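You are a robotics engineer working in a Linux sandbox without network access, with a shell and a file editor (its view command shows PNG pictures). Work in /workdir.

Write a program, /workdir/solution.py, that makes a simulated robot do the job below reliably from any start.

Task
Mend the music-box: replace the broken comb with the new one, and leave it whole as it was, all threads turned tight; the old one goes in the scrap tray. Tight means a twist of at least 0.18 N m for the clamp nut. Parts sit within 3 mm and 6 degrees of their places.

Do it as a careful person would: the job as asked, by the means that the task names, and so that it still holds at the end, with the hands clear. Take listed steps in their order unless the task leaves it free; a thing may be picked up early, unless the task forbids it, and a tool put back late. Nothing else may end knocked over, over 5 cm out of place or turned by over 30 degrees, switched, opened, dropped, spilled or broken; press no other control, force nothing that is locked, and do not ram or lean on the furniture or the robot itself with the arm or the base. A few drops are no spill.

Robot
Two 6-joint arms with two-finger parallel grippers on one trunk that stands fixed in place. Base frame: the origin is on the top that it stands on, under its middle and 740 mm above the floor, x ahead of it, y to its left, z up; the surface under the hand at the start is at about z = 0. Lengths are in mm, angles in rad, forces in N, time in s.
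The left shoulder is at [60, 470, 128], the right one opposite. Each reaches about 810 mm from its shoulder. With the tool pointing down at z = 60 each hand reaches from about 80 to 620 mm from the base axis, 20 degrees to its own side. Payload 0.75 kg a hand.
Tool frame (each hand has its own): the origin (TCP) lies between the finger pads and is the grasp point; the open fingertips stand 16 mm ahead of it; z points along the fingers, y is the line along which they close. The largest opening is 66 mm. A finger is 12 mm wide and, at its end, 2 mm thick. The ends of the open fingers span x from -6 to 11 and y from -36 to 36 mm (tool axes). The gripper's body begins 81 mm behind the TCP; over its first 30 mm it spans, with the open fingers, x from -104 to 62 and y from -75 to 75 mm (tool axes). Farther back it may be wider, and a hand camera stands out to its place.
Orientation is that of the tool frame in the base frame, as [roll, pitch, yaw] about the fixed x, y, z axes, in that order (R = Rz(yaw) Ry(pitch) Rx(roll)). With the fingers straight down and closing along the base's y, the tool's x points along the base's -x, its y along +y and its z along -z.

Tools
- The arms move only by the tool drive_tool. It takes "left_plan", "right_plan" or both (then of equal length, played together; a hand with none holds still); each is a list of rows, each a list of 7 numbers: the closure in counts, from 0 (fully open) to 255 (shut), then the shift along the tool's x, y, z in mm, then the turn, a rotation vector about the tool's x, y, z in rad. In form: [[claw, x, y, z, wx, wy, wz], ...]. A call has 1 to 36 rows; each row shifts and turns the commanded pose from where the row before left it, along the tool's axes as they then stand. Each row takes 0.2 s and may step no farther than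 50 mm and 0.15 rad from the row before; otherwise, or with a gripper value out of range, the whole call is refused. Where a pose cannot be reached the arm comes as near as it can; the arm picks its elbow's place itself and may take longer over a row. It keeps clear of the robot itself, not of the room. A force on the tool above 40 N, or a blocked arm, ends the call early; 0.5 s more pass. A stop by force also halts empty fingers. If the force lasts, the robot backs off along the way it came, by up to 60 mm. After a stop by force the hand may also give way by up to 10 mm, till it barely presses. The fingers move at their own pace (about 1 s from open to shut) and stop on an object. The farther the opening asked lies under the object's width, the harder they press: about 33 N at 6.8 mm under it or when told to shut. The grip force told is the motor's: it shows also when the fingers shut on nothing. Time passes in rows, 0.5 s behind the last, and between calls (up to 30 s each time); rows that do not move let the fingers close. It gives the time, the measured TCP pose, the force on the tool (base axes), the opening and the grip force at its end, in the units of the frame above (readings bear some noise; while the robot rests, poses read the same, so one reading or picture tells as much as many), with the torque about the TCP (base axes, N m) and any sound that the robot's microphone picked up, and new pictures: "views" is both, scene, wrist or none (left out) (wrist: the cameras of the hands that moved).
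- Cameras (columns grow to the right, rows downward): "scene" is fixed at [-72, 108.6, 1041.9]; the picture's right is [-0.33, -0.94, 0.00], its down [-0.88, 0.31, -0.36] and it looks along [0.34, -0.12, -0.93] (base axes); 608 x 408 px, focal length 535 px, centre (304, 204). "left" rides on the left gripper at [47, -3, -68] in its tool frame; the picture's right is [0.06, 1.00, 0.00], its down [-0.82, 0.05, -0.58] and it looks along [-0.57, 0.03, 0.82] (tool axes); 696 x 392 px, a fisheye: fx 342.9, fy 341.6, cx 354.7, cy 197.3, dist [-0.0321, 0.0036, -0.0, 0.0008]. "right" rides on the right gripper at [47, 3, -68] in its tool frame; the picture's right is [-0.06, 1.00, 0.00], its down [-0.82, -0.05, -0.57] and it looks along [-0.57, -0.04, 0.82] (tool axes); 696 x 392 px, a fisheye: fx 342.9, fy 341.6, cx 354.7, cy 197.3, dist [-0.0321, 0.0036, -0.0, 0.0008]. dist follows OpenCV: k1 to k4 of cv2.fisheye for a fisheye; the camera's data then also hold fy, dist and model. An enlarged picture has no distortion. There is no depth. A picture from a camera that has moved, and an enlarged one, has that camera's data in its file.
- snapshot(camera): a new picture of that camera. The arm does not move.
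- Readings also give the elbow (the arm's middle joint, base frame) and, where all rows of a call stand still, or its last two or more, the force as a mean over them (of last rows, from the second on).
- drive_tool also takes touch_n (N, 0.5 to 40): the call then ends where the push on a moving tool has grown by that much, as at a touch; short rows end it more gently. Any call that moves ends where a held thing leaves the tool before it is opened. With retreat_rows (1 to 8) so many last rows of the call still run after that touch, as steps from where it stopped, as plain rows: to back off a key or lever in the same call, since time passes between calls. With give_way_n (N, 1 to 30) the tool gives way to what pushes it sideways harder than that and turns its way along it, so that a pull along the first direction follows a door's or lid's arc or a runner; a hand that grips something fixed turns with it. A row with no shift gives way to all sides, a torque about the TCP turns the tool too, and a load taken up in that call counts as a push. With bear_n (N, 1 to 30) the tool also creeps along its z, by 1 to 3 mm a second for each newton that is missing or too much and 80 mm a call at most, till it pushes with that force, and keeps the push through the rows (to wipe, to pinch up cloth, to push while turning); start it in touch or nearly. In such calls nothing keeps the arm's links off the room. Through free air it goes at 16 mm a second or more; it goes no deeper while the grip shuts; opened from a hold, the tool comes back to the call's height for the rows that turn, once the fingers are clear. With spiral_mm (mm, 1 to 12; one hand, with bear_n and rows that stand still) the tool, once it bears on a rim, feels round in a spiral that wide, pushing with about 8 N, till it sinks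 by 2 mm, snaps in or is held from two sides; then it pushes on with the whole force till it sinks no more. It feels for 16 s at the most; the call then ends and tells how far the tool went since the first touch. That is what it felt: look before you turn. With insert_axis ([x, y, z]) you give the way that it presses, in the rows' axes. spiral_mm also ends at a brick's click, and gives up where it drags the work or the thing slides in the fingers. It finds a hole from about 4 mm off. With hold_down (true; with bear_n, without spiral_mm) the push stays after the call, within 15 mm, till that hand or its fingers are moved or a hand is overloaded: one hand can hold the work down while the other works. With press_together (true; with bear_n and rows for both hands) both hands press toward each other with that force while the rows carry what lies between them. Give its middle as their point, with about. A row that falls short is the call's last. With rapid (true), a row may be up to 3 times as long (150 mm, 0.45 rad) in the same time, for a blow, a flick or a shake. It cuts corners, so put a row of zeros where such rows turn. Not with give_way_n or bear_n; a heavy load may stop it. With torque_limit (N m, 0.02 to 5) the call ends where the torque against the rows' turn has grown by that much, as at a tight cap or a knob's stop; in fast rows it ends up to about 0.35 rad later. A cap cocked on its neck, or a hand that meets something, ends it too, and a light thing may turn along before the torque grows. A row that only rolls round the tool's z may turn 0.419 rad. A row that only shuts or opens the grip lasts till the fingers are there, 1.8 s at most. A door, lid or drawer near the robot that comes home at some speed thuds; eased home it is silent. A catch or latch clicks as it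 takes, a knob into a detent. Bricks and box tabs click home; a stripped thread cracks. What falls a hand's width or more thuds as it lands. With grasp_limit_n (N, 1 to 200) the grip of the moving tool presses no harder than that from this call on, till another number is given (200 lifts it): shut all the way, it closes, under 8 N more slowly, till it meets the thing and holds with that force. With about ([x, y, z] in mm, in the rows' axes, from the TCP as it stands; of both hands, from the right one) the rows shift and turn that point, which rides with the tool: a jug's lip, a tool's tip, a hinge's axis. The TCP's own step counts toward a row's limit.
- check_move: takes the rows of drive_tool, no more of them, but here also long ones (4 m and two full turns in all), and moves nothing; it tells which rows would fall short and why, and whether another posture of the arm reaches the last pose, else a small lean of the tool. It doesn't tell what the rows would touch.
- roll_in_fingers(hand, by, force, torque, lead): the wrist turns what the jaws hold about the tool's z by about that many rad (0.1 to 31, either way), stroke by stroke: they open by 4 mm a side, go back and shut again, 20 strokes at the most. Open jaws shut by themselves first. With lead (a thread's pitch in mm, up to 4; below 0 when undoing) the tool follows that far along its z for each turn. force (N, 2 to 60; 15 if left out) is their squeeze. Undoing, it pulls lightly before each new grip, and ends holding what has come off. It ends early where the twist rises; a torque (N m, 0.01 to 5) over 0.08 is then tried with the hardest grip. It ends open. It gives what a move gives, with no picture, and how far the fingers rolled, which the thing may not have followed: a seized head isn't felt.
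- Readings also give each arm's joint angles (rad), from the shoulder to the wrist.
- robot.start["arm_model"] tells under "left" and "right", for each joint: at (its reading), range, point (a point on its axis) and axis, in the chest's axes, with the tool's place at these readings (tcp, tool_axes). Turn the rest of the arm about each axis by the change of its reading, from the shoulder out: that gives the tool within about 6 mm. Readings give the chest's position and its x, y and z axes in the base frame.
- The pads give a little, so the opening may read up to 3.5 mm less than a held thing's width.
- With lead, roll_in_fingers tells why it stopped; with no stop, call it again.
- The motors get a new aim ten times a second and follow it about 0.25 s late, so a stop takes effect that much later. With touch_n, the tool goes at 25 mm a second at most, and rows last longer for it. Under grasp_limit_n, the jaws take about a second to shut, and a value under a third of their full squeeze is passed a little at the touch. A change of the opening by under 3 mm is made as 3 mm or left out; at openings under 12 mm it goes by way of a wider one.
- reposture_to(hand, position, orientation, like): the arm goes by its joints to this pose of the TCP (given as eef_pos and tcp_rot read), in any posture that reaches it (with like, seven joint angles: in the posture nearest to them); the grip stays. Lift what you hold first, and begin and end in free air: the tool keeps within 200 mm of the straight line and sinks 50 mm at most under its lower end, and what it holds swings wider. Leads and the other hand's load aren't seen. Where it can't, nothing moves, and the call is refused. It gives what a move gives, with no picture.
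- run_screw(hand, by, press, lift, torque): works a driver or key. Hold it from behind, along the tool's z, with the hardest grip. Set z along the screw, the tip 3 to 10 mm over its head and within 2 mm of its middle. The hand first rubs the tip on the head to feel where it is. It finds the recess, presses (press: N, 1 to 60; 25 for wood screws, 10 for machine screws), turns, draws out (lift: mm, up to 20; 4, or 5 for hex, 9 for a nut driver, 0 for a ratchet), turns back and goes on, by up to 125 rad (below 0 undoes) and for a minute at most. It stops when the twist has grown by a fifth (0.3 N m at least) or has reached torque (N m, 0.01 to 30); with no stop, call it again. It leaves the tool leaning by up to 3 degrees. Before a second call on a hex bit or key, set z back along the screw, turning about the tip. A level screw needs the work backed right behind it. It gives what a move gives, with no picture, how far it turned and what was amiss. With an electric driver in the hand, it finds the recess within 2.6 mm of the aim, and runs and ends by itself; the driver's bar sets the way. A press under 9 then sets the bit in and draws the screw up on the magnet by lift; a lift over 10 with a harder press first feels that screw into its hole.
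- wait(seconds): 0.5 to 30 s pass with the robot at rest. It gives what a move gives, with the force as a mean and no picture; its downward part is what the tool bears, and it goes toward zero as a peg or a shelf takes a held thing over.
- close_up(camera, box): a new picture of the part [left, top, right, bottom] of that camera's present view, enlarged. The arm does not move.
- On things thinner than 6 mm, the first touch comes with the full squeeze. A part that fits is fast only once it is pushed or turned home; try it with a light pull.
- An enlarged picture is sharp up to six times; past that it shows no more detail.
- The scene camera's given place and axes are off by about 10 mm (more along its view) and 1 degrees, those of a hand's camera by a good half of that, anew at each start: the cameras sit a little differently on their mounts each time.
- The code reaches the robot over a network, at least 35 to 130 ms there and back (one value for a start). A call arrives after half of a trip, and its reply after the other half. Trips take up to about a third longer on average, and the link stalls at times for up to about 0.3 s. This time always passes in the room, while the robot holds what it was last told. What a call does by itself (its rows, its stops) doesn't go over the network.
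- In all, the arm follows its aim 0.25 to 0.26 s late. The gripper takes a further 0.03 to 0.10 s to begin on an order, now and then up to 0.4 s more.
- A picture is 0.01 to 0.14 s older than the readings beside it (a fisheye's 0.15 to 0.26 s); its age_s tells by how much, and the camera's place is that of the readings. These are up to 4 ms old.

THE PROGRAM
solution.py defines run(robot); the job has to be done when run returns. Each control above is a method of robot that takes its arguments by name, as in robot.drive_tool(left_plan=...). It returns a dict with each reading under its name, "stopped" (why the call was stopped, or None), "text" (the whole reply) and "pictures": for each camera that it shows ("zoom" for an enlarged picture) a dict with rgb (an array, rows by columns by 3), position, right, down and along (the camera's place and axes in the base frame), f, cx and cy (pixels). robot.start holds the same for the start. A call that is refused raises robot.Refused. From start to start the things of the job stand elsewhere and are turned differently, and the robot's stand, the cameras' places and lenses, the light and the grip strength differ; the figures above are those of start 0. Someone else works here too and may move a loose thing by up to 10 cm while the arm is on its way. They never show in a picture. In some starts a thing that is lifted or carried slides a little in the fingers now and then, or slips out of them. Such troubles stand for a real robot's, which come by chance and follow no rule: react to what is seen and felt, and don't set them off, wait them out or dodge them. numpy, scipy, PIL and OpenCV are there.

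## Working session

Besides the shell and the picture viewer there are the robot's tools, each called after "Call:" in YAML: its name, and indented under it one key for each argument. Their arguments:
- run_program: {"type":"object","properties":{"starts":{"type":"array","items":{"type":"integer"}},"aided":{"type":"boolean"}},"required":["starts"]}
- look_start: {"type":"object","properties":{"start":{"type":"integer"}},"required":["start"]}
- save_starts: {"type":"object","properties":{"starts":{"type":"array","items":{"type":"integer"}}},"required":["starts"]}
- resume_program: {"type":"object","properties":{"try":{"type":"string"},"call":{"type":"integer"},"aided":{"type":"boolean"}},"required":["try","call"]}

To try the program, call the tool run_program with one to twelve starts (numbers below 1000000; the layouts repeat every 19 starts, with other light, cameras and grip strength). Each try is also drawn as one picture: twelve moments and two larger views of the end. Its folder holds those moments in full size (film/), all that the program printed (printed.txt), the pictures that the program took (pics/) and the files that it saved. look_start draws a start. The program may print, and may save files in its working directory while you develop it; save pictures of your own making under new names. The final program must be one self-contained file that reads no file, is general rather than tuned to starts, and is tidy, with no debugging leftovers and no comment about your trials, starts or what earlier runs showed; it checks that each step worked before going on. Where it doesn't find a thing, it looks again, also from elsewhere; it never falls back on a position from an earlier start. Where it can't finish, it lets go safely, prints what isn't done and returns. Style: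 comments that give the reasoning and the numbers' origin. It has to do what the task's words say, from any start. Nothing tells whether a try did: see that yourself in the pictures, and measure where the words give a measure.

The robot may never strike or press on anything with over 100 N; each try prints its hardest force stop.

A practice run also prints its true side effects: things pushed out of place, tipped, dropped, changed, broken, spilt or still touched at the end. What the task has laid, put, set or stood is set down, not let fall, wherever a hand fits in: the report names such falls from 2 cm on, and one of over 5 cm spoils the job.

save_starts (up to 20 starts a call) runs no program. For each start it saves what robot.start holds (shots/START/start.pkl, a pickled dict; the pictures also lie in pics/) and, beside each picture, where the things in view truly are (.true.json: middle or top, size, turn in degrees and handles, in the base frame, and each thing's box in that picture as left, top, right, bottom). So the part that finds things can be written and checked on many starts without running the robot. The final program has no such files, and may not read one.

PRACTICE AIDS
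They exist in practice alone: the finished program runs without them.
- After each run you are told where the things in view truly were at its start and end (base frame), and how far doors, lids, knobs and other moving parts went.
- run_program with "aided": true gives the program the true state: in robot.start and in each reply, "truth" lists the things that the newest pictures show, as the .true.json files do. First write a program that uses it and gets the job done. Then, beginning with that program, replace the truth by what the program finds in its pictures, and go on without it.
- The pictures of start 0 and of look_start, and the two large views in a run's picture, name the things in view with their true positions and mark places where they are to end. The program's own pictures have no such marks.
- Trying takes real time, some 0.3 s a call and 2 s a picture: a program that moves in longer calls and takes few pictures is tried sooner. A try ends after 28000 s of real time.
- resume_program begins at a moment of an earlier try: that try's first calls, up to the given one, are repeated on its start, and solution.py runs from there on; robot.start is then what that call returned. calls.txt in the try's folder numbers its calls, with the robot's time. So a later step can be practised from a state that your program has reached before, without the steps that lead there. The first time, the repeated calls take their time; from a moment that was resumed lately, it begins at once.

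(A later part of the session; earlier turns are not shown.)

```bash
cd /workdir; wc -l src/*; cat dev/build.sh; cat src/10_geometry.py src/20_vision.py
```

```text
   81 src/10_geometry.py
  326 src/20_vision.py
  229 src/30_models.py
  251 src/40_hand.py
  166 src/50_sight.py
  337 src/60_handling.py
  265 src/70_job.py
 1655 total
#!/bin/sh
# build.sh            -> real program;  build.sh dev/xN.py -> library + experiment
cd /workdir
if [ -z "$1" ]; then cat src/*.py | grep -v '^ *self\.note(' > solution.py; else cat src/*.py dev/xlib.py "$@" > solution.py; fi
python -m py_compile solution.py
import copy
import functools
import itertools
import math

import cv2
import numpy as np
from scipy.spatial.transform import Rotation


# ---------------------------------------------------------------- geometry
# Poses are 4 x 4 matrices, lengths mm, angles rad.

def pose(rot=None, pos=(0, 0, 0)):
    m = np.eye(4)
    if rot is not None:
        m[:3, :3] = rot
    m[:3, 3] = pos
    return m


def shift(x=0.0, y=0.0, z=0.0):
    return pose(pos=(x, y, z))


def turn(vector):
    return cv2.Rodrigues(np.asarray(vector, float))[0]


def turn_vector(rot):
    return Rotation.from_matrix(rot[:3, :3]).as_rotvec()


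def twist(v):
    """The pose that shifts by v[:3] and turns by the rotation vector v[3:]."""
    return pose(turn(v[3:]), v[:3])


def as_twist(m):
    return np.r_[m[:3, 3], turn_vector(m)]


def flat(x, y, heading, z=0.0):
    return twist([x, y, z, 0, 0, heading])


def inverse(m):
    return pose(m[:3, :3].T, -m[:3, :3].T @ m[:3, 3])


def apply(m, points):
    return np.asarray(points, float) @ m[:3, :3].T + m[:3, 3]


def heading_of(m):
    return math.atan2(m[1, 0], m[0, 0])


def tilt_of(m):
    return math.acos(np.clip(m[2, 2], -1, 1))


def wrap(angle):
    return (angle + math.pi) % (2 * math.pi) - math.pi


def unit(v):
    v = np.asarray(v, float)
    return v / (np.linalg.norm(v, axis=-1, keepdims=True) + 1e-12)


def levelling(m):
    """The smallest turn that sets a pose's z upright."""
    axis = np.cross(m[:3, 2], [0, 0, 1])
    return turn(unit(axis) * tilt_of(m))


def downward(pos, heading):
    """A tool pose with the fingers straight down and the tool's x (the camera's side) at that heading."""
    c, s = math.cos(heading), math.sin(heading)
    return pose([[c, s, 0], [s, -c, 0], [0, 0, -1]], pos)


# ---------------------------------------------------------------- pictures and edge fitting

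# What changes from the inside of an edge to its outside. Kinds can be combined with |.
LIGHTER, LESS_YELLOW, WARMER, LESS_RED, DARKER, YELLOWER, COOLER, REDDER = (1 << k for k in range(8))
ANY = 255


class Edges:
    """Points on a thing's edges, in its own frame, each with a direction out of the thing across that edge."""

    def __init__(self, points=(), along=(), out=(), kind=(), weight=()):
        self.points, self.along, self.out = (np.reshape(a, (-1, 3)).astype(float) for a in (points, along, out))
        self.kind = np.array(kind, int)
        self.weight = np.array(weight, float)

    def columns(self):
        return self.points, self.along, self.out, self.kind, self.weight

    def __len__(self):
        return len(self.kind)

    def __add__(self, other):
        return Edges(*(np.concatenate(pair) for pair in zip(self.columns(), other.columns())))

    def __getitem__(self, chosen):
        return Edges(*(column[chosen] for column in self.columns()))

    def moved(self, m, trust=1.0):
        return Edges(apply(m, self.points), self.along @ m[:3, :3].T, self.out @ m[:3, :3].T, self.kind, trust * self.weight)


def line(a, b, out, kind, pitch=4.0, weight=1.0):
    a, b = np.array(a, float), np.array(b, float)
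    n = max(1, int(round(np.linalg.norm(b - a) / pitch)))
    part = (np.arange(n)[:, None] + 0.5) / n
    return Edges(a + (b - a) * part, [unit(b - a)] * n, [out] * n, [kind] * n, [weight] * n)


def ring(x, y, z, radius, kind, n=24, weight=1.0):
    angle = np.arange(n) * 2 * math.pi / n
    out = np.column_stack([np.cos(angle), np.sin(angle), np.zeros(n)])
    return Edges([x, y, z] + radius * out, np.cross([0, 0, 1], out), out, [kind] * n, [weight] * n)


def upright(x, y, z0, z1, radius, eye, kind, pitch=2.0, weight=1.0):
    """The two sides of an upright rod."""
    side = unit([y - eye[1], eye[0] - x, 0])
    return sum((line([x, y, z0] + radius * out, [x, y, z1] + radius * out, out, kind, pitch, weight) for out in (side, -side)), Edges())


def outline(block, eye, kind, pitch=4.0, weight=1.0, rounding=0.0, top=False):
    """The outline of a block (x0, x1, y0, y1, z0, z1) seen from above, or with top the rim of its top face.

    A side that faces the eye ends in its lower edge, any other in its upper one.
    """
    edges = Edges()
    margin = rounding + 1.0
    for axis in (0, 1):
        other = 1 - axis
        for sign, place in ((-1, block[2 * axis]), (1, block[2 * axis + 1])):
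            lower = (eye[axis] - place) * sign > 0 and not top
            a, out = np.zeros(3), np.zeros(3)
            out[axis] = sign
            a[axis] = place - sign * rounding
            a[2] = block[4] + rounding if lower else block[5] - rounding
            sight = a - eye
            sight[other] = 0
            across = unit(out - unit(sight) * (out @ unit(sight)))
            a += rounding * across
            b = a.copy()
            a[other], b[other] = block[2 * other] + margin, block[2 * other + 1] - margin
            edges += line(a, b, across, kind, pitch, weight)
    return edges


def behind(points, eye, blocks):
    """Which points a block hides from the eye (slab test along each line of sight)."""
    hidden = np.zeros(len(points), bool)
    sight = eye - points
    sight = np.where(np.abs(sight) < 1e-9, 1e-9, sight)
    for block in blocks:
        a, b = (np.array(block[0::2]) - points) / sight, (np.array(block[1::2]) - points) / sight
        enter, leave = np.minimum(a, b).max(1), np.maximum(a, b).min(1)
        hidden |= (enter < leave) & (leave > 0.01) & (enter < 1)
    return hidden


def clarity(step, kind):
    """From 0 to 1: how clearly these steps in a picture's layers are those of edges of these kinds."""
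    best = np.zeros(step.shape[:-1], np.float32)
    for k in range(8):
        wanted = kind & (1 << k) > 0
        if np.any(wanted):
            best = np.maximum(best, step[..., k % 4] * np.float32(wanted if k < 4 else -1 * wanted))
    return np.minimum(best, 1)


class View:
    """One picture, with the camera's pose as far as it is known."""

    def __init__(self, picture, camera=None):
        self.picture = picture
        if camera is None:
            axes = np.column_stack([picture['right'], picture['down'], picture['along']])
            camera = pose(Rotation.from_matrix(axes).as_matrix(), picture['position'])
        self.camera = camera
        self.rgb = cv2.GaussianBlur(picture['rgb'].astype(np.float32), (0, 0), 0.7)
        r, g, b = cv2.split(self.rgb)
        total = r + g + b + 30
        # One layer for each kind of edge, scaled so that a step of 1 is a clear one.
        self.layers = cv2.merge([np.log(total) / 0.2, (b - g) / total / 0.08, (r - b) / total / 0.08, (g - r) / total / 0.08])
        self.clear = np.zeros(total.shape, np.uint8)
        self.clear[3:-3, 3:-3] = 1
        if picture.get('model') == 'fisheye':
            # The lens leaves the picture's corners black.
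            rows, columns = np.indices(total.shape)
            self.clear[np.hypot(columns - picture['cx'], rows - picture['cy']) > 335] = 0

    def pixels(self, points):
        """Where points in the camera's frame fall in the picture."""
        c = self.picture
        if c.get('model') == 'fisheye':
            radius = np.hypot(points[..., 0], points[..., 1]) + 1e-9
            angle = np.minimum(np.arctan2(radius, points[..., 2]), 1.5)
            scale = angle * np.polyval([*c['dist'][::-1], 1], angle ** 2) / radius
        else:
            scale = 1 / np.maximum(points[..., 2], 1e-3)
        return np.stack([c['cx'] + c['f'] * scale * points[..., 0],
                         c['cy'] + c.get('fy', c['f']) * scale * points[..., 1]], -1)

    def sights(self, pixels):
        """The lines of sight through pixels, in the camera's frame."""
        c = self.picture
        xy = (np.asarray(pixels, float) - [c['cx'], c['cy']]) / [c['f'], c.get('fy', c['f'])]
        if c.get('model') != 'fisheye':
            return unit(np.concatenate([xy, np.ones_like(xy[..., :1])], -1))
        bent = np.linalg.norm(xy, axis=-1, keepdims=True)
        angle = bent
        for _ in range(8):
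            angle = bent / np.polyval([*c['dist'][::-1], 1], angle ** 2)
        return np.concatenate([unit(xy) * np.sin(angle), np.cos(angle)], -1)

    def seen(self, place, points):
        return self.pixels(apply(inverse(self.camera) @ place, points))

    def eye(self, place):
        return (inverse(place) @ self.camera)[:3, 3]

    @staticmethod
    def sample(image, pixels, nearest=False):
        grid = pixels.reshape(len(pixels), -1, 2).astype(np.float32)
        values = cv2.remap(image, grid, None, cv2.INTER_NEAREST if nearest else cv2.INTER_LINEAR)
        return values.reshape(pixels.shape[:-1] + image.shape[2:])

    def shows(self, pixels):
        return self.sample(self.clear, pixels, nearest=True) > 0

    def cover(self, polygon, margin):
        """Marks a part of the picture as hidden."""
        corners = [np.round(np.clip(polygon, -3000, 3000)).astype(np.int32)]
        cv2.fillPoly(self.clear, corners, 0)
        cv2.polylines(self.clear, corners, True, 0, 2 * margin + 1)

    def copy(self):
        view = copy.copy(self)
        view.clear = self.clear.copy()
        return view

    def without(self, place, blocks):
        """The same view with a thing's blocks marked as hidden."""
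        view = self.copy()
        for block in blocks:
            # The fisheye bends straight edges, so a long block is covered piece by piece.
            cuts = np.linspace(block[0], block[1], 5)
            for piece in zip(cuts, cuts[1:]):
                corners = self.seen(place, list(itertools.product(piece, block[2:4], block[4:])))
                view.cover(cv2.convexHull(corners.astype(np.float32))[:, 0], 4)
        return view

    def visible(self, place, model):
        edges = model(self.eye(place))
        return edges[self.shows(self.seen(place, edges.points))] if len(edges) else edges

    def trace(self, place, edges):
        """The edge points' pixels and the outward normals there."""
        at = self.seen(place, edges.points)
        along = unit(self.seen(place, edges.points + 0.1 * edges.along) - at)
        normal = np.stack([-along[:, 1], along[:, 0]], -1)
        outward = self.seen(place, edges.points + 0.1 * edges.out) - at
        return at, normal * np.sign((normal * outward).sum(-1, keepdims=True))

    def contrast(self, at, normal, kind, span):
        step = self.sample(self.layers, at + span * normal) - self.sample(self.layers, at - span * normal)
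        return clarity(step, np.reshape(kind, (-1,) + (1,) * (at.ndim - 2)))

    def find_edges(self, at, normal, kind, reach):
        """How far along its normal each point's edge lies (px), and whether one was found."""
        offsets = np.arange(-reach - 1, reach + 1.01, 0.5)
        grid = at[:, None] + offsets[None, :, None] * normal[:, None]
        normals = normal[:, None]
        slope = np.linalg.norm(self.sample(self.rgb, grid + 0.75 * normals) - self.sample(self.rgb, grid - 0.75 * normals), axis=-1)
        peak = np.zeros_like(slope, bool)
        peak[:, 2:-2] = (slope[:, 2:-2] >= slope[:, 1:-3]) & (slope[:, 2:-2] > slope[:, 3:-1])
        # A slope of 7 grey levels stands out of the grain; among clear edges the nearer one is preferred.
        worth = self.contrast(grid, normals, kind, 2.0) * peak * (slope > 7) * self.shows(grid)
        best = (worth * slope ** 0.5 * np.exp(-0.5 * (offsets / reach) ** 2)).argmax(1).clip(2, len(offsets) - 3)
        rows = np.arange(len(at))
        before, here, after = (slope[rows, best + k] for k in (-1, 0, 1))
        fine = np.clip(0.25 * (before - after) / np.minimum(before - 2 * here + after, -1e-6), -0.3, 0.3)
        return offsets[best] + fine, worth[rows, best] > 0.35


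class Fit:
    """A thing's pose as fitted to pictures; share is the part of its visible edge points that were found."""

    def __init__(self, place, share=0.0, count=0, spread=(math.inf,) * 6):
        self.place, self.share, self.count, self.spread = place, share, count, np.array(spread)

    @property
    def score(self):
        """The share, marked down where little of the thing is in view."""
        return self.share * self.count / (self.count + 12)


def fit(sightings, guess, doubt, reaches=(6, 4, 3, 2, 1.5), start=None, pivot=(0, 0, 0)):
    """Fits a thing's edges to pictures by reweighted least squares, looking ever less far (px) for them.

    sightings are pairs of a view and a model; model(eye) gives the edges seen from that point. doubt is how far
    the guess may be off: shifts along the thing's own axes, and turns about them at the pivot.
    """
    doubt = np.array(doubt, float)
    nudges = np.diag([0.01] * 3 + [1e-4] * 3)
    place = guess if start is None else start
    there = shift(*pivot)
    back = inverse(there)
    for reach in reaches:
        rows = []
        for view, model in sightings:
            edges = view.visible(place, model)
            if len(edges):
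                at, normal = view.trace(place, edges)
                slopes = [((view.seen(place @ there @ twist(n) @ back, edges.points) - at) * normal).sum(1) / n.sum() for n in nudges]
                rows.append(np.column_stack([*view.find_edges(at, normal, edges.kind, reach), edges.weight, *slopes]))
        if sum(map(len, rows)) < 8:
            return Fit(place)
        rows = np.concatenate(rows)
        offset, found, worth, slopes = rows[:, 0], rows[:, 1], rows[:, 2], rows[:, 3:]
        away = as_twist(inverse(guess @ there) @ place @ there)
        miss = offset
        for _ in range(5):
            # An edge point is good to about 0.7 px; one that lies far off the others belongs to something else.
            weight = worth * found / (1 + (miss / (0.35 * reach)) ** 2) ** 2 / 0.7 ** 2
            normal_matrix = slopes.T @ (weight[:, None] * slopes) + np.diag(doubt ** -2)
            step = np.linalg.solve(normal_matrix, slopes.T @ (weight * offset) - away / doubt ** 2)
            miss = offset - slopes @ step
        place = place @ there @ twist(step) @ back
    good = found * (np.abs(miss) < 1.0)
    return Fit(place, worth @ good / worth.sum(), int(good.sum()), np.sqrt(np.diag(np.linalg.inv(normal_matrix))))


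def search(view, model, guess, shifts, span, most=3):
    """The likeliest places of a thing, best first, among these shifts of the guess along its own axes."""
    edges = model(view.eye(guess))
    normal = view.trace(guess, edges)[1]
    at = view.seen(guess, edges.points[:, None] + shifts[None])
    weight = view.shows(at) * edges.weight[:, None]
    score = (view.contrast(at, normal[:, None], edges.kind, span) * weight).sum(0) / (weight.sum(0) + 20)
    best = []
    for _ in range(most):
        k = score.argmax()
        best.append((score[k], guess @ shift(*shifts[k])))
        score[np.linalg.norm(shifts - shifts[k], axis=1) < 4] = -1
    return best


def lattice(reach, step):
    """All shifts within these reaches along x, y and z, at these steps."""
    axes = [np.arange(-(r // s), r // s + 1) * s for r, s in zip(reach, step)]
    return np.stack(np.meshgrid(*axes), -1).reshape(-1, 3)


def scan(view, model, centre, reach, headings, step, most=4):
    """The likeliest level places of a thing within reach of a point, at these headings, best first.

    The picture is redrawn as seen from above, once for each height at which the thing has edges. Moving the thing
    is then the same as sliding these maps.
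    """
    eye = view.camera[:3, 3]
    turns = [flat(*centre[:2], heading, centre[2]) for heading in headings]
    outlines = [model(apply(inverse(place), eye)).moved(pose(place[:3, :3])) for place in turns]
    outlines = [edges[::len(edges) // 200 + 1] for edges in outlines]
    inner = np.ceil(np.broadcast_to(reach, 2) / step).astype(int)
    rim = int(max(np.abs(edges.points[:, :2]).max() for edges in outlines) / step) + 1
    xs, ys = np.meshgrid(*(centre[k] + step * np.arange(-inner[k] - rim, inner[k] + rim + 1) for k in (0, 1)), indexing='ij')

    @functools.cache
    def redrawn(height):
        pixels = view.seen(np.eye(4), np.stack([xs, ys, np.full_like(xs, centre[2] + height)], -1))
        return view.sample(view.layers, pixels), cv2.erode(view.shows(pixels).astype(np.float32), np.ones((3, 3)))

    @functools.cache
    def edge_map(height, way, kind):
        layers, shown = redrawn(height)
        return clarity(np.roll(layers, (-way[0], -way[1]), (0, 1)) - np.roll(layers, way, (0, 1)), kind) * shown

    found = []
    for place, edges in zip(turns, outlines):
        total, weights = np.zeros((2, *(2 * inner + 1)), np.float32)
        cells = np.round(edges.points[:, :2] / step).astype(int) + rim
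        ways = np.round(1.6 * unit(edges.out[:, :2])).astype(int)
        for (i, j), z, way, kind, weight in zip(cells, np.round(edges.points[:, 2] / 4) * 4, ways, edges.kind, edges.weight):
            window = np.s_[i:i + total.shape[0], j:j + total.shape[1]]
            total += weight * edge_map(z, tuple(way), kind)[window]
            weights += weight * redrawn(z)[1][window]
        # A thing that is mostly out of sight counts for less.
        score = total / (0.8 * weights + 0.2 * edges.weight.sum())
        peaks = np.argwhere(score == cv2.dilate(score, np.ones((7, 7))))
        for cell in peaks[np.argsort(-score[tuple(peaks.T)])[:most]]:
            found.append((score[tuple(cell)], shift(*(cell - inner) * step) @ place))
    best = []
    for score, place in sorted(found, key=lambda f: -f[0]):
        if len(best) < most and all(np.linalg.norm(as_twist(inverse(other) @ place) / np.repeat([4 * step, 0.2], 3)) > 1 for _, other in best):
            best.append((score, place))
    return best
```

```bash
cd /workdir; cat src/30_models.py src/40_hand.py
```

```text
# ---------------------------------------------------------------- shapes
# Sizes were measured in enlarged pictures. Each thing's frame has its origin under its middle and x along its length.
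# On the box, y points from the studs to the cylinder. A block is (x0, x1, y0, y1, z0, z1).

WOOD = (-149.3, 149.3, -79.3, 79.3, 0.4, 21.2)
PLATE = (-134.3, 134.3, -67.0, 67.0, 22.0, 26.2)
BED = (-61.8, 61.8, -48.9, -22.3, 26.2, 42.0)
WORKS = [(-116, 73, 17, 64, 27, 70), (-126, 120, 31, 53, 27, 62), (88, 126, 32, 52, 62, 82)]
STUDS = (-45.0, 45.0, -39.0, -33.0, 42.0, 68.0)
SCREW_X, SCREW_Y, SCREW_TOP = 125.8, 58.1, 29.0
STUD_X, STUD_Y, STUD_TOP, STUD_RADIUS, STUD_TIP = 42.0, -36.0, 68.0, 3.0, 2.0
HOLE_RADIUS, COMB_HOLE_Y = 3.55, -21.0
TRAY, TRAY_FLOOR = (-90.0, 90.0, -65.0, 65.0, 0.0, 25.0), 4.0
BAR = (-60.0, 60.0, -11.0, 11.0, 0.0, 7.8)
NUT_RADIUS, NUT_HEIGHT, NUT_HOLE = 13.1, 14.0, 3.16
NUT = (-11.0, 11.0, -11.0, 11.0, 0.0, NUT_HEIGHT)
COMB_BACK = (-59.9, 59.9, -33.75, -8.0, 0.0, 10.0)
COMB_TEETH = (-58.15, 58.15, -12.0, 34.75, 7.0, 9.45)

# Where the parts belong on the box.
COMB_SEAT = shift(0, -15, 42)
BAR_SEAT = shift(0, STUD_Y, 52)
NUT_SEATS = {end: shift(end * STUD_X, STUD_Y, 60) for end in (-1, 1)}
# The nuts wait on the bare plate beside the bed, out of the fingers' way.
NUT_RESTS = {end: shift(end * 96, STUD_Y, PLATE[5]) for end in (-1, 1)}

# A finger's outline as its camera sees it, from the front of its root round the tip to the back of its root.
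# Tool frame, y counted from the finger's inner face.
FINGER = np.array([[15.3, 18.1, -20], [8.4, 1.45, 16], [8.4, -0.1, 16], [-1.5, -0.1, 16], [-14.2, 3.4, -18]])
TIP = 16.0


def finger_corners(gap, sign):
    return (FINGER + [0, gap / 2, 0]) * [1, sign, 1]


def finger_edges(gap):
    edges = Edges()
    for sign in (-1, 1):
        a, b, c, d, e = finger_corners(gap, sign)
        edges += line(a, b, [1, sign, 0], LIGHTER, 3) + line(b, c, [1, 0, 1], LIGHTER)
        edges += line(c, d, [0, -sign, 0], LIGHTER, 1.7) + line(d, e, [0, -sign, 0], LIGHTER, 2)
    return edges


def shrunk(block, by):
    return np.array(block) + np.tile([by, -by], 3)


class Thing:
    """A rigid thing. It stands on the table, or its holder (the box, the tray, a hand) carries it.

    edges(eye) gives its edges as seen from a point in its own frame. Its blocks hide edges behind them; its bulk is
    what a hand has to keep clear of.
    """

    blocks = ()
    # How far it may have been turned (degrees) since a hand last saw it.
    swing = 40

    def __init__(self, name):
        self.name, self.bulk = name, self.blocks
        self.holder, self.local, self.seen_by, self.lost_by = None, None, None, None

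    @property
    def known(self):
        return self.local is not None and not self.lost_by and (not isinstance(self.holder, Thing) or self.holder.known)

    @property
    def place(self):
        return self.local if self.holder is None else self.holder.place @ self.local

    @place.setter
    def place(self, place):
        self.local = place if self.holder is None else inverse(self.holder.place) @ place

    def headings(self):
        """The headings at which it has to be looked for."""
        swing = self.swing if self.seen_by or not self.swing else 180
        return heading_of(self.place) + np.radians(range(-swing, swing + 1, 5))

    def give(self, holder, local=None):
        """Passes it to another holder, where it is or at that holder's given spot."""
        place = self.place if local is None else None
        self.holder, self.local = holder, local
        if local is None:
            self.place = place


class Box(Thing):
    blocks = [BED, *WORKS]

    def __init__(self):
        super().__init__('music-box')
        self.bulk = [*self.blocks, (*WOOD[:5], SCREW_TOP), STUDS]

    def edges(self, eye):
        edges = outline(WOOD, eye, LIGHTER, 6, rounding=3.7) + outline(PLATE, eye, LESS_YELLOW, 6) + outline(BED, eye, WARMER, weight=0.6)
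        for end in (-1, 1):
            edges += ring(end * SCREW_X, -SCREW_Y, SCREW_TOP, 1.6, LIGHTER, 8) + ring(end * SCREW_X, SCREW_Y, SCREW_TOP, 1.6, LIGHTER, 8)
            edges += upright(end * STUD_X, STUD_Y, BED[5] + 1, STUD_TOP - 1.5, STUD_RADIUS, eye, ANY)
            edges += ring(end * STUD_X, STUD_Y, STUD_TOP, STUD_TIP, ANY, 8)
        return edges


class Tray(Thing):
    def __init__(self):
        super().__init__('scrap tray')
        self.bulk = [TRAY]

    def edges(self, eye):
        return outline(TRAY, eye, LESS_RED, 6, rounding=1.0)


class Part(Thing):
    """A thing that gets picked up.

    grips are poses of the TCP in its frame, width is what the jaws read on it, and play is how far it may settle in
    them: along and about its own axes, at the fingertips. slide is how much farther it may go if it slips.
    """

    swing = 180
    slide = (3, 3, 3, 0.05, 0.1, 0.05)

    def __init__(self, name, seat, grips, width, play):
        super().__init__(name)
        self.seat, self.grips, self.width, self.play = seat, grips, width, np.array(play)
        self.as_gripped = None

    @property
    def held(self):
        return self.holder is not None and not isinstance(self.holder, Thing)

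    @property
    def raised(self):
        """How far over its seat it is, while the box holds it."""
        return self.local[2, 3] - self.seat[2, 3]

    @property
    def on_studs(self):
        return isinstance(self.holder, Box) and np.linalg.norm((self.local - self.seat)[:2, 3]) < 3 and self.local[2, 3] < STUD_TOP + 3

    @property
    def seated(self):
        return self.on_studs and self.raised < 2 and tilt_of(self.local) < 0.06

    def holes(self, y, z):
        """With the studs in them they make no clear edges."""
        return Edges() if self.on_studs else sum((ring(end * STUD_X, y, z, HOLE_RADIUS, ANY if self.held else LIGHTER, 14) for end in (-1, 1)), Edges())


def end_grip(end, x, y, z, lean=0.0):
    """The fingers across a long part near one end, with the camera outward, so that it looks along the part."""
    return downward([end * x, y, z], 0 if end > 0 else math.pi) @ twist([0, 0, 0, 0, lean, 0])


class Comb(Part):
    """At 68 mm a comb is too wide for the jaws. But its back stands out 2 mm beyond the teeth at each end, and there it
    can be pinched, with one finger's slanting flank right up against the teeth's plate."""

    blocks = [COMB_BACK, COMB_TEETH]

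    def __init__(self, name, kind):
        grips = [end_grip(end, 62.7, COMB_HOLE_Y, TIP + 1.0, 0.04) for end in (-1, 1)]
        super().__init__(name, COMB_SEAT, grips, 24.5, [1.5, 1.5, 0.7, 0.06, 0.06, 0.05])
        self.kind = kind

    def edges(self, eye):
        """The rim of its top. Its sides mirror what lies around them, so they make no edges."""
        (_, length, rear, step, _, top), (_, span, _, front, _, teeth) = self.blocks
        kind = self.kind | (REDDER if isinstance(self.holder, Tray) else 0)
        edges = line([1 - length, rear, top], [length - 1, rear, top], [0, -1, 0], kind, 3)
        edges += line([1 - span, front, teeth], [span - 1, front, teeth], [0, 1, 0], kind, 5)
        for end in (-1, 1):
            edges += line([end * length, rear + 1, top], [end * length, step - 1, top], [end, 0, 0], kind, 2)
            edges += line([end * span, step + 1, teeth], [end * span, front - 1, teeth], [end, 0, 0], kind, 4)
        return edges + self.holes(COMB_HOLE_Y, top)


class Bar(Part):
    blocks = [BAR]

    def __init__(self):
        grips = [end_grip(end, 26, 0, TIP + 2.0) for end in (-1, 1)]
        super().__init__('clamp bar', BAR_SEAT, grips, 21.4, [1.0, 1.5, 1.0, 0.04, 0.02, 0.03])

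    def edges(self, eye):
        return outline(BAR, eye, LESS_YELLOW | REDDER | DARKER, 3, top=True) + self.holes(0, BAR[5])


class Nut(Part):
    """It is taken with the camera behind the box, from where the box shows best."""

    blocks = [NUT]
    swing = 0
    # Its tilt cannot be told from its rim.
    slide = (3, 3, 3, 0, 0, 0)

    def __init__(self, end):
        grips = [downward([0, 0, TIP + 4.5], -math.pi / 2)]
        super().__init__('left nut' if end < 0 else 'right nut', NUT_SEATS[end], grips, 23.9, [2.0, 1.5, 2.5, 0.015, 0.015, 0.01])
        self.rest = NUT_RESTS[end]

    def edges(self, eye):
        """Its knurled rim is a rougher edge than its hole."""
        rim = ring(0, 0, NUT_HEIGHT, NUT_RADIUS, ANY if self.held else WARMER, 40, 0.7)
        return rim + ring(0, 0, NUT_HEIGHT, NUT_HOLE, LIGHTER | COOLER, 18)


def model_of(thing, things):
    """A thing's edges with those of the parts on it, less what it and its neighbours hide."""
    root = thing.holder if isinstance(thing.holder, Thing) else thing
    family = [(other, np.eye(4) if other is thing else other.local if other.holder is thing else inverse(thing.place) @ other.place)
              for other in things if other is thing or other.known and root in (other, other.holder)]

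    def model(eye):
        edges = thing.edges(eye)
        for part, place in family:
            if part.holder is thing:
                # Parts have play on their studs, so they count for less.
                edges += part.edges(apply(inverse(place), eye)).moved(place, 0.4)
        hidden = np.zeros(len(edges), bool)
        for part, place in family:
            back = inverse(place)
            hidden |= behind(apply(back, edges.points), apply(back, eye), [shrunk(block, 0.8) for block in part.blocks])
        return edges[~hidden]
    return model


# ---------------------------------------------------------------- the arms

OPENING = 66.0
ROLL_LIMIT = 3.05
# The readings list seven joints, of which the third is a blank.
JOINTS = [0, 1, 3, 4, 5, 6]
# The joints stick within 5 to 14 mrad of their aim, the last one has play besides. Those that stand still while the
# hand goes down are shaken loose before a fine move, by these shares of a swing that dies away.
SHAKE = np.array([0.8, 0, 0, 1, 0, 1.7])
# How far each joint trails its aim while it moves (rad), from stepping it to and fro.
DRAG = np.array([0.0022, 0.012, 0.008, 0.0035, 0.005, 0.0015])
# A wall may stand this close beside a shoulder.
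ELBOW_ROOM = 105.0


class Hand:
    """An arm with its gripper and camera. It takes and gives true poses, and allows for the readings' error."""

    def __init__(self, robot, side, readings):
        self.robot, self.side, self.readings = robot, side, readings
        self.sign = 1 if side == 'left' else -1
        arm = readings['arm_model'][side]
        chest = pose(np.transpose(readings['chest axes']), readings['chest position'])
        self.joint_zero = np.array(arm['at'])[JOINTS]
        self.joint_points = apply(chest, arm['point'])[JOINTS]
        self.joint_axes = unit(np.array(arm['axis']) @ chest[:3, :3].T)[JOINTS]
        self.shoulder = self.joint_points[0, :2]
        # The camera's place on the gripper as the robot's description gives it; calibrate() refines it.
        s = self.sign
        axes = np.column_stack([[0.06 * s, 0.9982, 0], [-0.817, 0.049 * s, -0.5745], [-0.5735, 0.035 * s, 0.8185]])
        self.mount = pose(Rotation.from_matrix(axes).as_matrix(), [47, -2.8 * s, -68.1])
        self.error_turn, self.error_shift = np.eye(3), np.zeros(3)
        self.claw = 255 * (1 - self.gap / OPENING)
        self.anchored_at, self.calibrated = None, False
        # Where the arm has been told to be, and how far each joint trails that.
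        self.aim, self.lag = self.read, np.zeros(6)

    def reading(self, name):
        return np.array(self.readings[f'{self.side}_{name}'])

    @property
    def gap(self):
        return float(self.reading('finger_gap'))

    @property
    def read(self):
        return pose(Rotation.from_euler('xyz', self.reading('tcp_rot')).as_matrix(), self.reading('eef_pos'))

    def bearing(self, point):
        away = np.asarray(point)[:2] - self.shoulder
        return math.atan2(away[1], away[0])

    def distance(self, point):
        return np.linalg.norm(np.asarray(point)[:2] - self.shoulder)

    def error_at(self, point):
        """The readings' error sits mostly in the wrist, so it swings round the shoulder with the arm."""
        swing = turn([0, 0, self.bearing(point)])
        return swing @ self.error_turn @ swing.T, swing @ self.error_shift

    @property
    def tool(self):
        read = self.read
        rot, pos = self.error_at(read[:3, 3])
        return pose(rot @ read[:3, :3], read[:3, 3] + pos)

    place = tool

    def as_read(self, target):
        point = target[:3, 3]
        for _ in range(3):
            rot, pos = self.error_at(point)
            point = target[:3, 3] - pos
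        return pose(rot.T @ target[:3, :3], point)

    def anchor(self, seen, known):
        """Learns the readings' error from a thing that shows at one pose and is known to be at another."""
        true, read = known @ inverse(seen) @ self.tool, self.read
        swing = turn([0, 0, self.bearing(read[:3, 3])])
        self.error_turn = swing.T @ true[:3, :3] @ read[:3, :3].T @ swing
        self.error_shift = swing.T @ (true[:3, 3] - read[:3, 3])
        self.anchored_at = read

    def doubt(self):
        """How far the tool may be from where it is thought to be (mm, rad): this grows with the way since the last anchor."""
        if self.anchored_at is None:
            return 12.0, 0.06
        way = as_twist(inverse(self.anchored_at) @ self.read)
        way = np.linalg.norm(way[:3]) + 60 * np.linalg.norm(way[3:])
        return min(0.8 + 0.04 * way, 8.0), min(0.008 + 0.00015 * way, 0.035)

    def roll_for(self, target):
        """The last joint's angle at a downward pose: 0 with the camera on the shoulder's side."""
        return wrap(heading_of(target) - self.bearing(target[:3, 3]) - math.pi)

    @staticmethod
    def reach(height):
        """How far from its shoulder the arm can hold the fingers down: its joints' model, less 10 mm for sag and error."""
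        return math.sqrt(595 ** 2 - (height + 72) ** 2)

    def overhang(self, point):
        """How far the elbow stands out beside the shoulder. It is 85 mm thick, and both links are 303 mm long."""
        distance, height = self.distance(point), point[2] + 72
        rise = math.atan2(height, distance) + math.acos(min(math.hypot(distance, height) / 606, 1))
        return (85 - 303 * math.cos(rise)) * abs(math.sin(self.bearing(point)))

    def within_reach(self, target):
        """The nearest pose that the arm reaches. Above the work it also keeps its elbow in."""
        away = target[:2, 3] - self.shoulder
        while target[2, 3] > 110 and self.overhang(target[:3, 3]) > ELBOW_ROOM:
            target = shift(*5 * unit(away)) @ target
        return shift(*unit(away) * min(0, self.reach(target[2, 3]) - np.linalg.norm(away))) @ target

    def strain(self, target):
        """Under 1 if the arm can work at a downward pose and 40 mm over it; the less, the easier."""
        over = target[:3, 3] + [0, 0, 40]
        return max(self.distance(over) / self.reach(over[2]), 150 / self.distance(over),
                   min(self.overhang(over) / ELBOW_ROOM, 0.98), abs(self.roll_for(target)) / (ROLL_LIMIT - 0.25))

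    def jacobian(self):
        """How the tool shifts and turns (base axes) with each joint."""
        link, columns = np.eye(4), []
        changes = self.reading('joint angles')[JOINTS] - self.joint_zero
        for point, axis, change in zip(self.joint_points, self.joint_axes, changes):
            along = link[:3, :3] @ axis
            columns.append(np.r_[np.cross(along, self.read[:3, 3] - apply(link, point)), along])
            link = link @ shift(*point) @ pose(turn(axis * change)) @ shift(*-point)
        return np.transpose(columns)

    def call(self, control, **arguments):
        reply = getattr(self.robot, control)(**arguments)
        self.readings.update(reply)
        if reply.get('stopped') or 'bear_n' in arguments:
            # These set the aim back to where the arm is.
            self.aim, self.lag = self.read, np.zeros(6)
        return reply

    def play(self, rows, **options):
        for row in rows:
            self.aim = self.aim @ twist(row[1:])
        return self.call('drive_tool', **{f'{self.side}_plan': rows}, **options)['stopped']

    def rows(self, poses, step, turn_step):
        """Rows of drive_tool that lead from the present reading through these poses, also given as read."""
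        rows, here = [], self.read
        for there in poses:
            whole = inverse(here) @ there
            rotation = turn_vector(whole)
            n = max(1, math.ceil(max(np.linalg.norm(whole[:3, 3]) / step, np.linalg.norm(rotation) / turn_step)))
            rows += [[round(self.claw), *map(float, turn(-rotation * k / n) @ whole[:3, 3] / n), *map(float, rotation / n)]
                     for k in range(n)]
            here = there
        return rows

    def drive(self, poses, step=30.0, turn_step=0.12, **options):
        """Goes through poses given as read. Returns why it was stopped, or None."""
        start, rows = self.read, self.rows(poses, step, turn_step)
        for first in range(0, len(rows), 36):
            stopped = self.play(rows[first:first + 36], **options)
            if stopped:
                return stopped
        for here, there in zip([start] + poses, poses):
            self.lag = np.clip(self.lag + self.joint_change(here, there), -DRAG, DRAG)
        return None

    def glide(self, poses, *steps):
        """A move through free air. Where it ends, the joints trail their aim by their drag alone."""
        stopped = self.drive(poses, *steps)
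        self.aim = self.with_joints(self.read, self.lag)
        return stopped

    def relax(self):
        """Takes back what the arm was told and has not done. It then neither pushes nor creeps on."""
        self.drive([self.read @ inverse(self.aim) @ self.read])
        self.lag = np.zeros(6)

    def joint_change(self, here, there):
        return np.linalg.solve(self.jacobian(), np.r_[there[:3, 3] - here[:3, 3], turn_vector(there[:3, :3] @ here[:3, :3].T)])

    def with_joints(self, place, change):
        motion = self.jacobian() @ change
        return pose(turn(motion[3:]) @ place[:3, :3], place[:3, 3] + motion[:3])

    def creep(self, target, **options):
        """A short straight move. Joints that turn back are first led through their drag, or the hand would stray by 4 mm."""
        start, end = self.read, self.as_read(target)
        change = self.joint_change(start, end)
        lead = np.where(np.abs(change) > 0.0015, DRAG * np.sign(change) - self.lag, 0)
        return self.drive([self.with_joints(start, lead), self.with_joints(end, lead)], **options)

    def nudge(self, x=0.0, y=0.0, z=0.0, **options):
        return self.drive([shift(x, y, z) @ self.read], **options)

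    def way_to(self, target):
        """Poses along a long straight move. The hand rolls the way that keeps its last joint in range."""
        start = self.tool
        roll = self.roll_for(target) - self.roll_for(start) + wrap(self.bearing(target[:3, 3]) - self.bearing(start[:3, 3]))
        lean = turn_vector(turn([0, 0, -roll]) @ target[:3, :3] @ start[:3, :3].T)
        n = max(1, math.ceil(max(abs(roll) / 0.11, np.linalg.norm(target[:2, 3] - start[:2, 3]) / 20)))
        return [pose(turn([0, 0, roll * k]) @ turn(lean * k) @ start[:3, :3], (1 - k) * start[:3, 3] + k * target[:3, 3])
                for k in np.arange(n + 1) / n]

    def approach(self, target, gain=1.0):
        """A fine move in free air, good to about half a millimetre: comes down on the target from 16 mm above."""
        end = self.read @ twist(gain * as_twist(inverse(self.read) @ self.as_read(target)))
        heights = (16, 16, 13, 10, 7.5, 5.5, 4, 2.5, 1.5, 0.5)
        swings = np.geomspace(0.026, 0.007, len(heights)) * (-1) ** np.arange(len(heights))
        path = [shift(z=z) @ self.with_joints(end, a * SHAKE) for z, a in zip(heights, swings)]
        return self.glide(path + [end])

    def roll(self, angle, rise=0.0, step=0.4, **options):
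        """Turns about the fingers' axis, anticlockwise as seen from above."""
        n = max(1, math.ceil(abs(angle) / step))
        return self.play([[round(self.claw), 0, 0, -rise / n, 0, 0, -angle / n]] * n, **options)

    def feel_down(self):
        """Bears lightly on what is under the load and feels round in a spiral till it sinks."""
        self.play([[round(self.claw), 0, 0, 0, 0, 0, 0]] * 2, bear_n=4, spiral_mm=3)

    def open_to(self, gap, **options):
        self.claw = 255 * (1 - gap / OPENING)
        self.drive([self.read], **options)

    def look(self):
        """A new picture from the hand's camera. Pictures come 0.2 s late, so the arm settles first."""
        self.call('wait', seconds=0.5)
        return View(self.call('snapshot', camera=self.side)['pictures'][self.side], self.tool @ self.mount)

    def without_fingers(self, view):
        view = view.copy()
        for sign in (-1, 1):
            a, b, c, d, e = view.seen(self.tool, finger_corners(self.gap, sign))
            # From their roots the fingers run on to the picture's side and bottom.
            far = view.picture['cx'] + sign * 400
            view.cover(np.array([a, b, c, d, e, 3 * e - 2 * d, [far, 500], [far, a[1] - 8], a + [sign * 40, -8]]), 3)
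        return view

    def calibrate(self):
        """Finds where the camera sits from the outline of the fingers at two openings."""
        sightings = []
        for gap in (24.0, 50.0):
            self.open_to(gap)
            view, edges = View(self.look().picture, np.eye(4)), finger_edges(self.gap).moved(inverse(self.mount))
            sightings.append((view, lambda eye, edges=edges: edges))
        # Cameras sit off by about 3 mm across their view, 7 mm along it and a third of a degree.
        starts = search(*sightings[-1], np.eye(4), lattice((12, 12, 21), (1.5, 1.5, 3)), span=5)
        best = max((fit(sightings, np.eye(4), [3, 3, 7] + [0.006] * 3, start=start) for _, start in starts), key=lambda f: f.score)
        if best.share > 0.6:
            self.mount, self.calibrated = self.mount @ inverse(best.place), True
```

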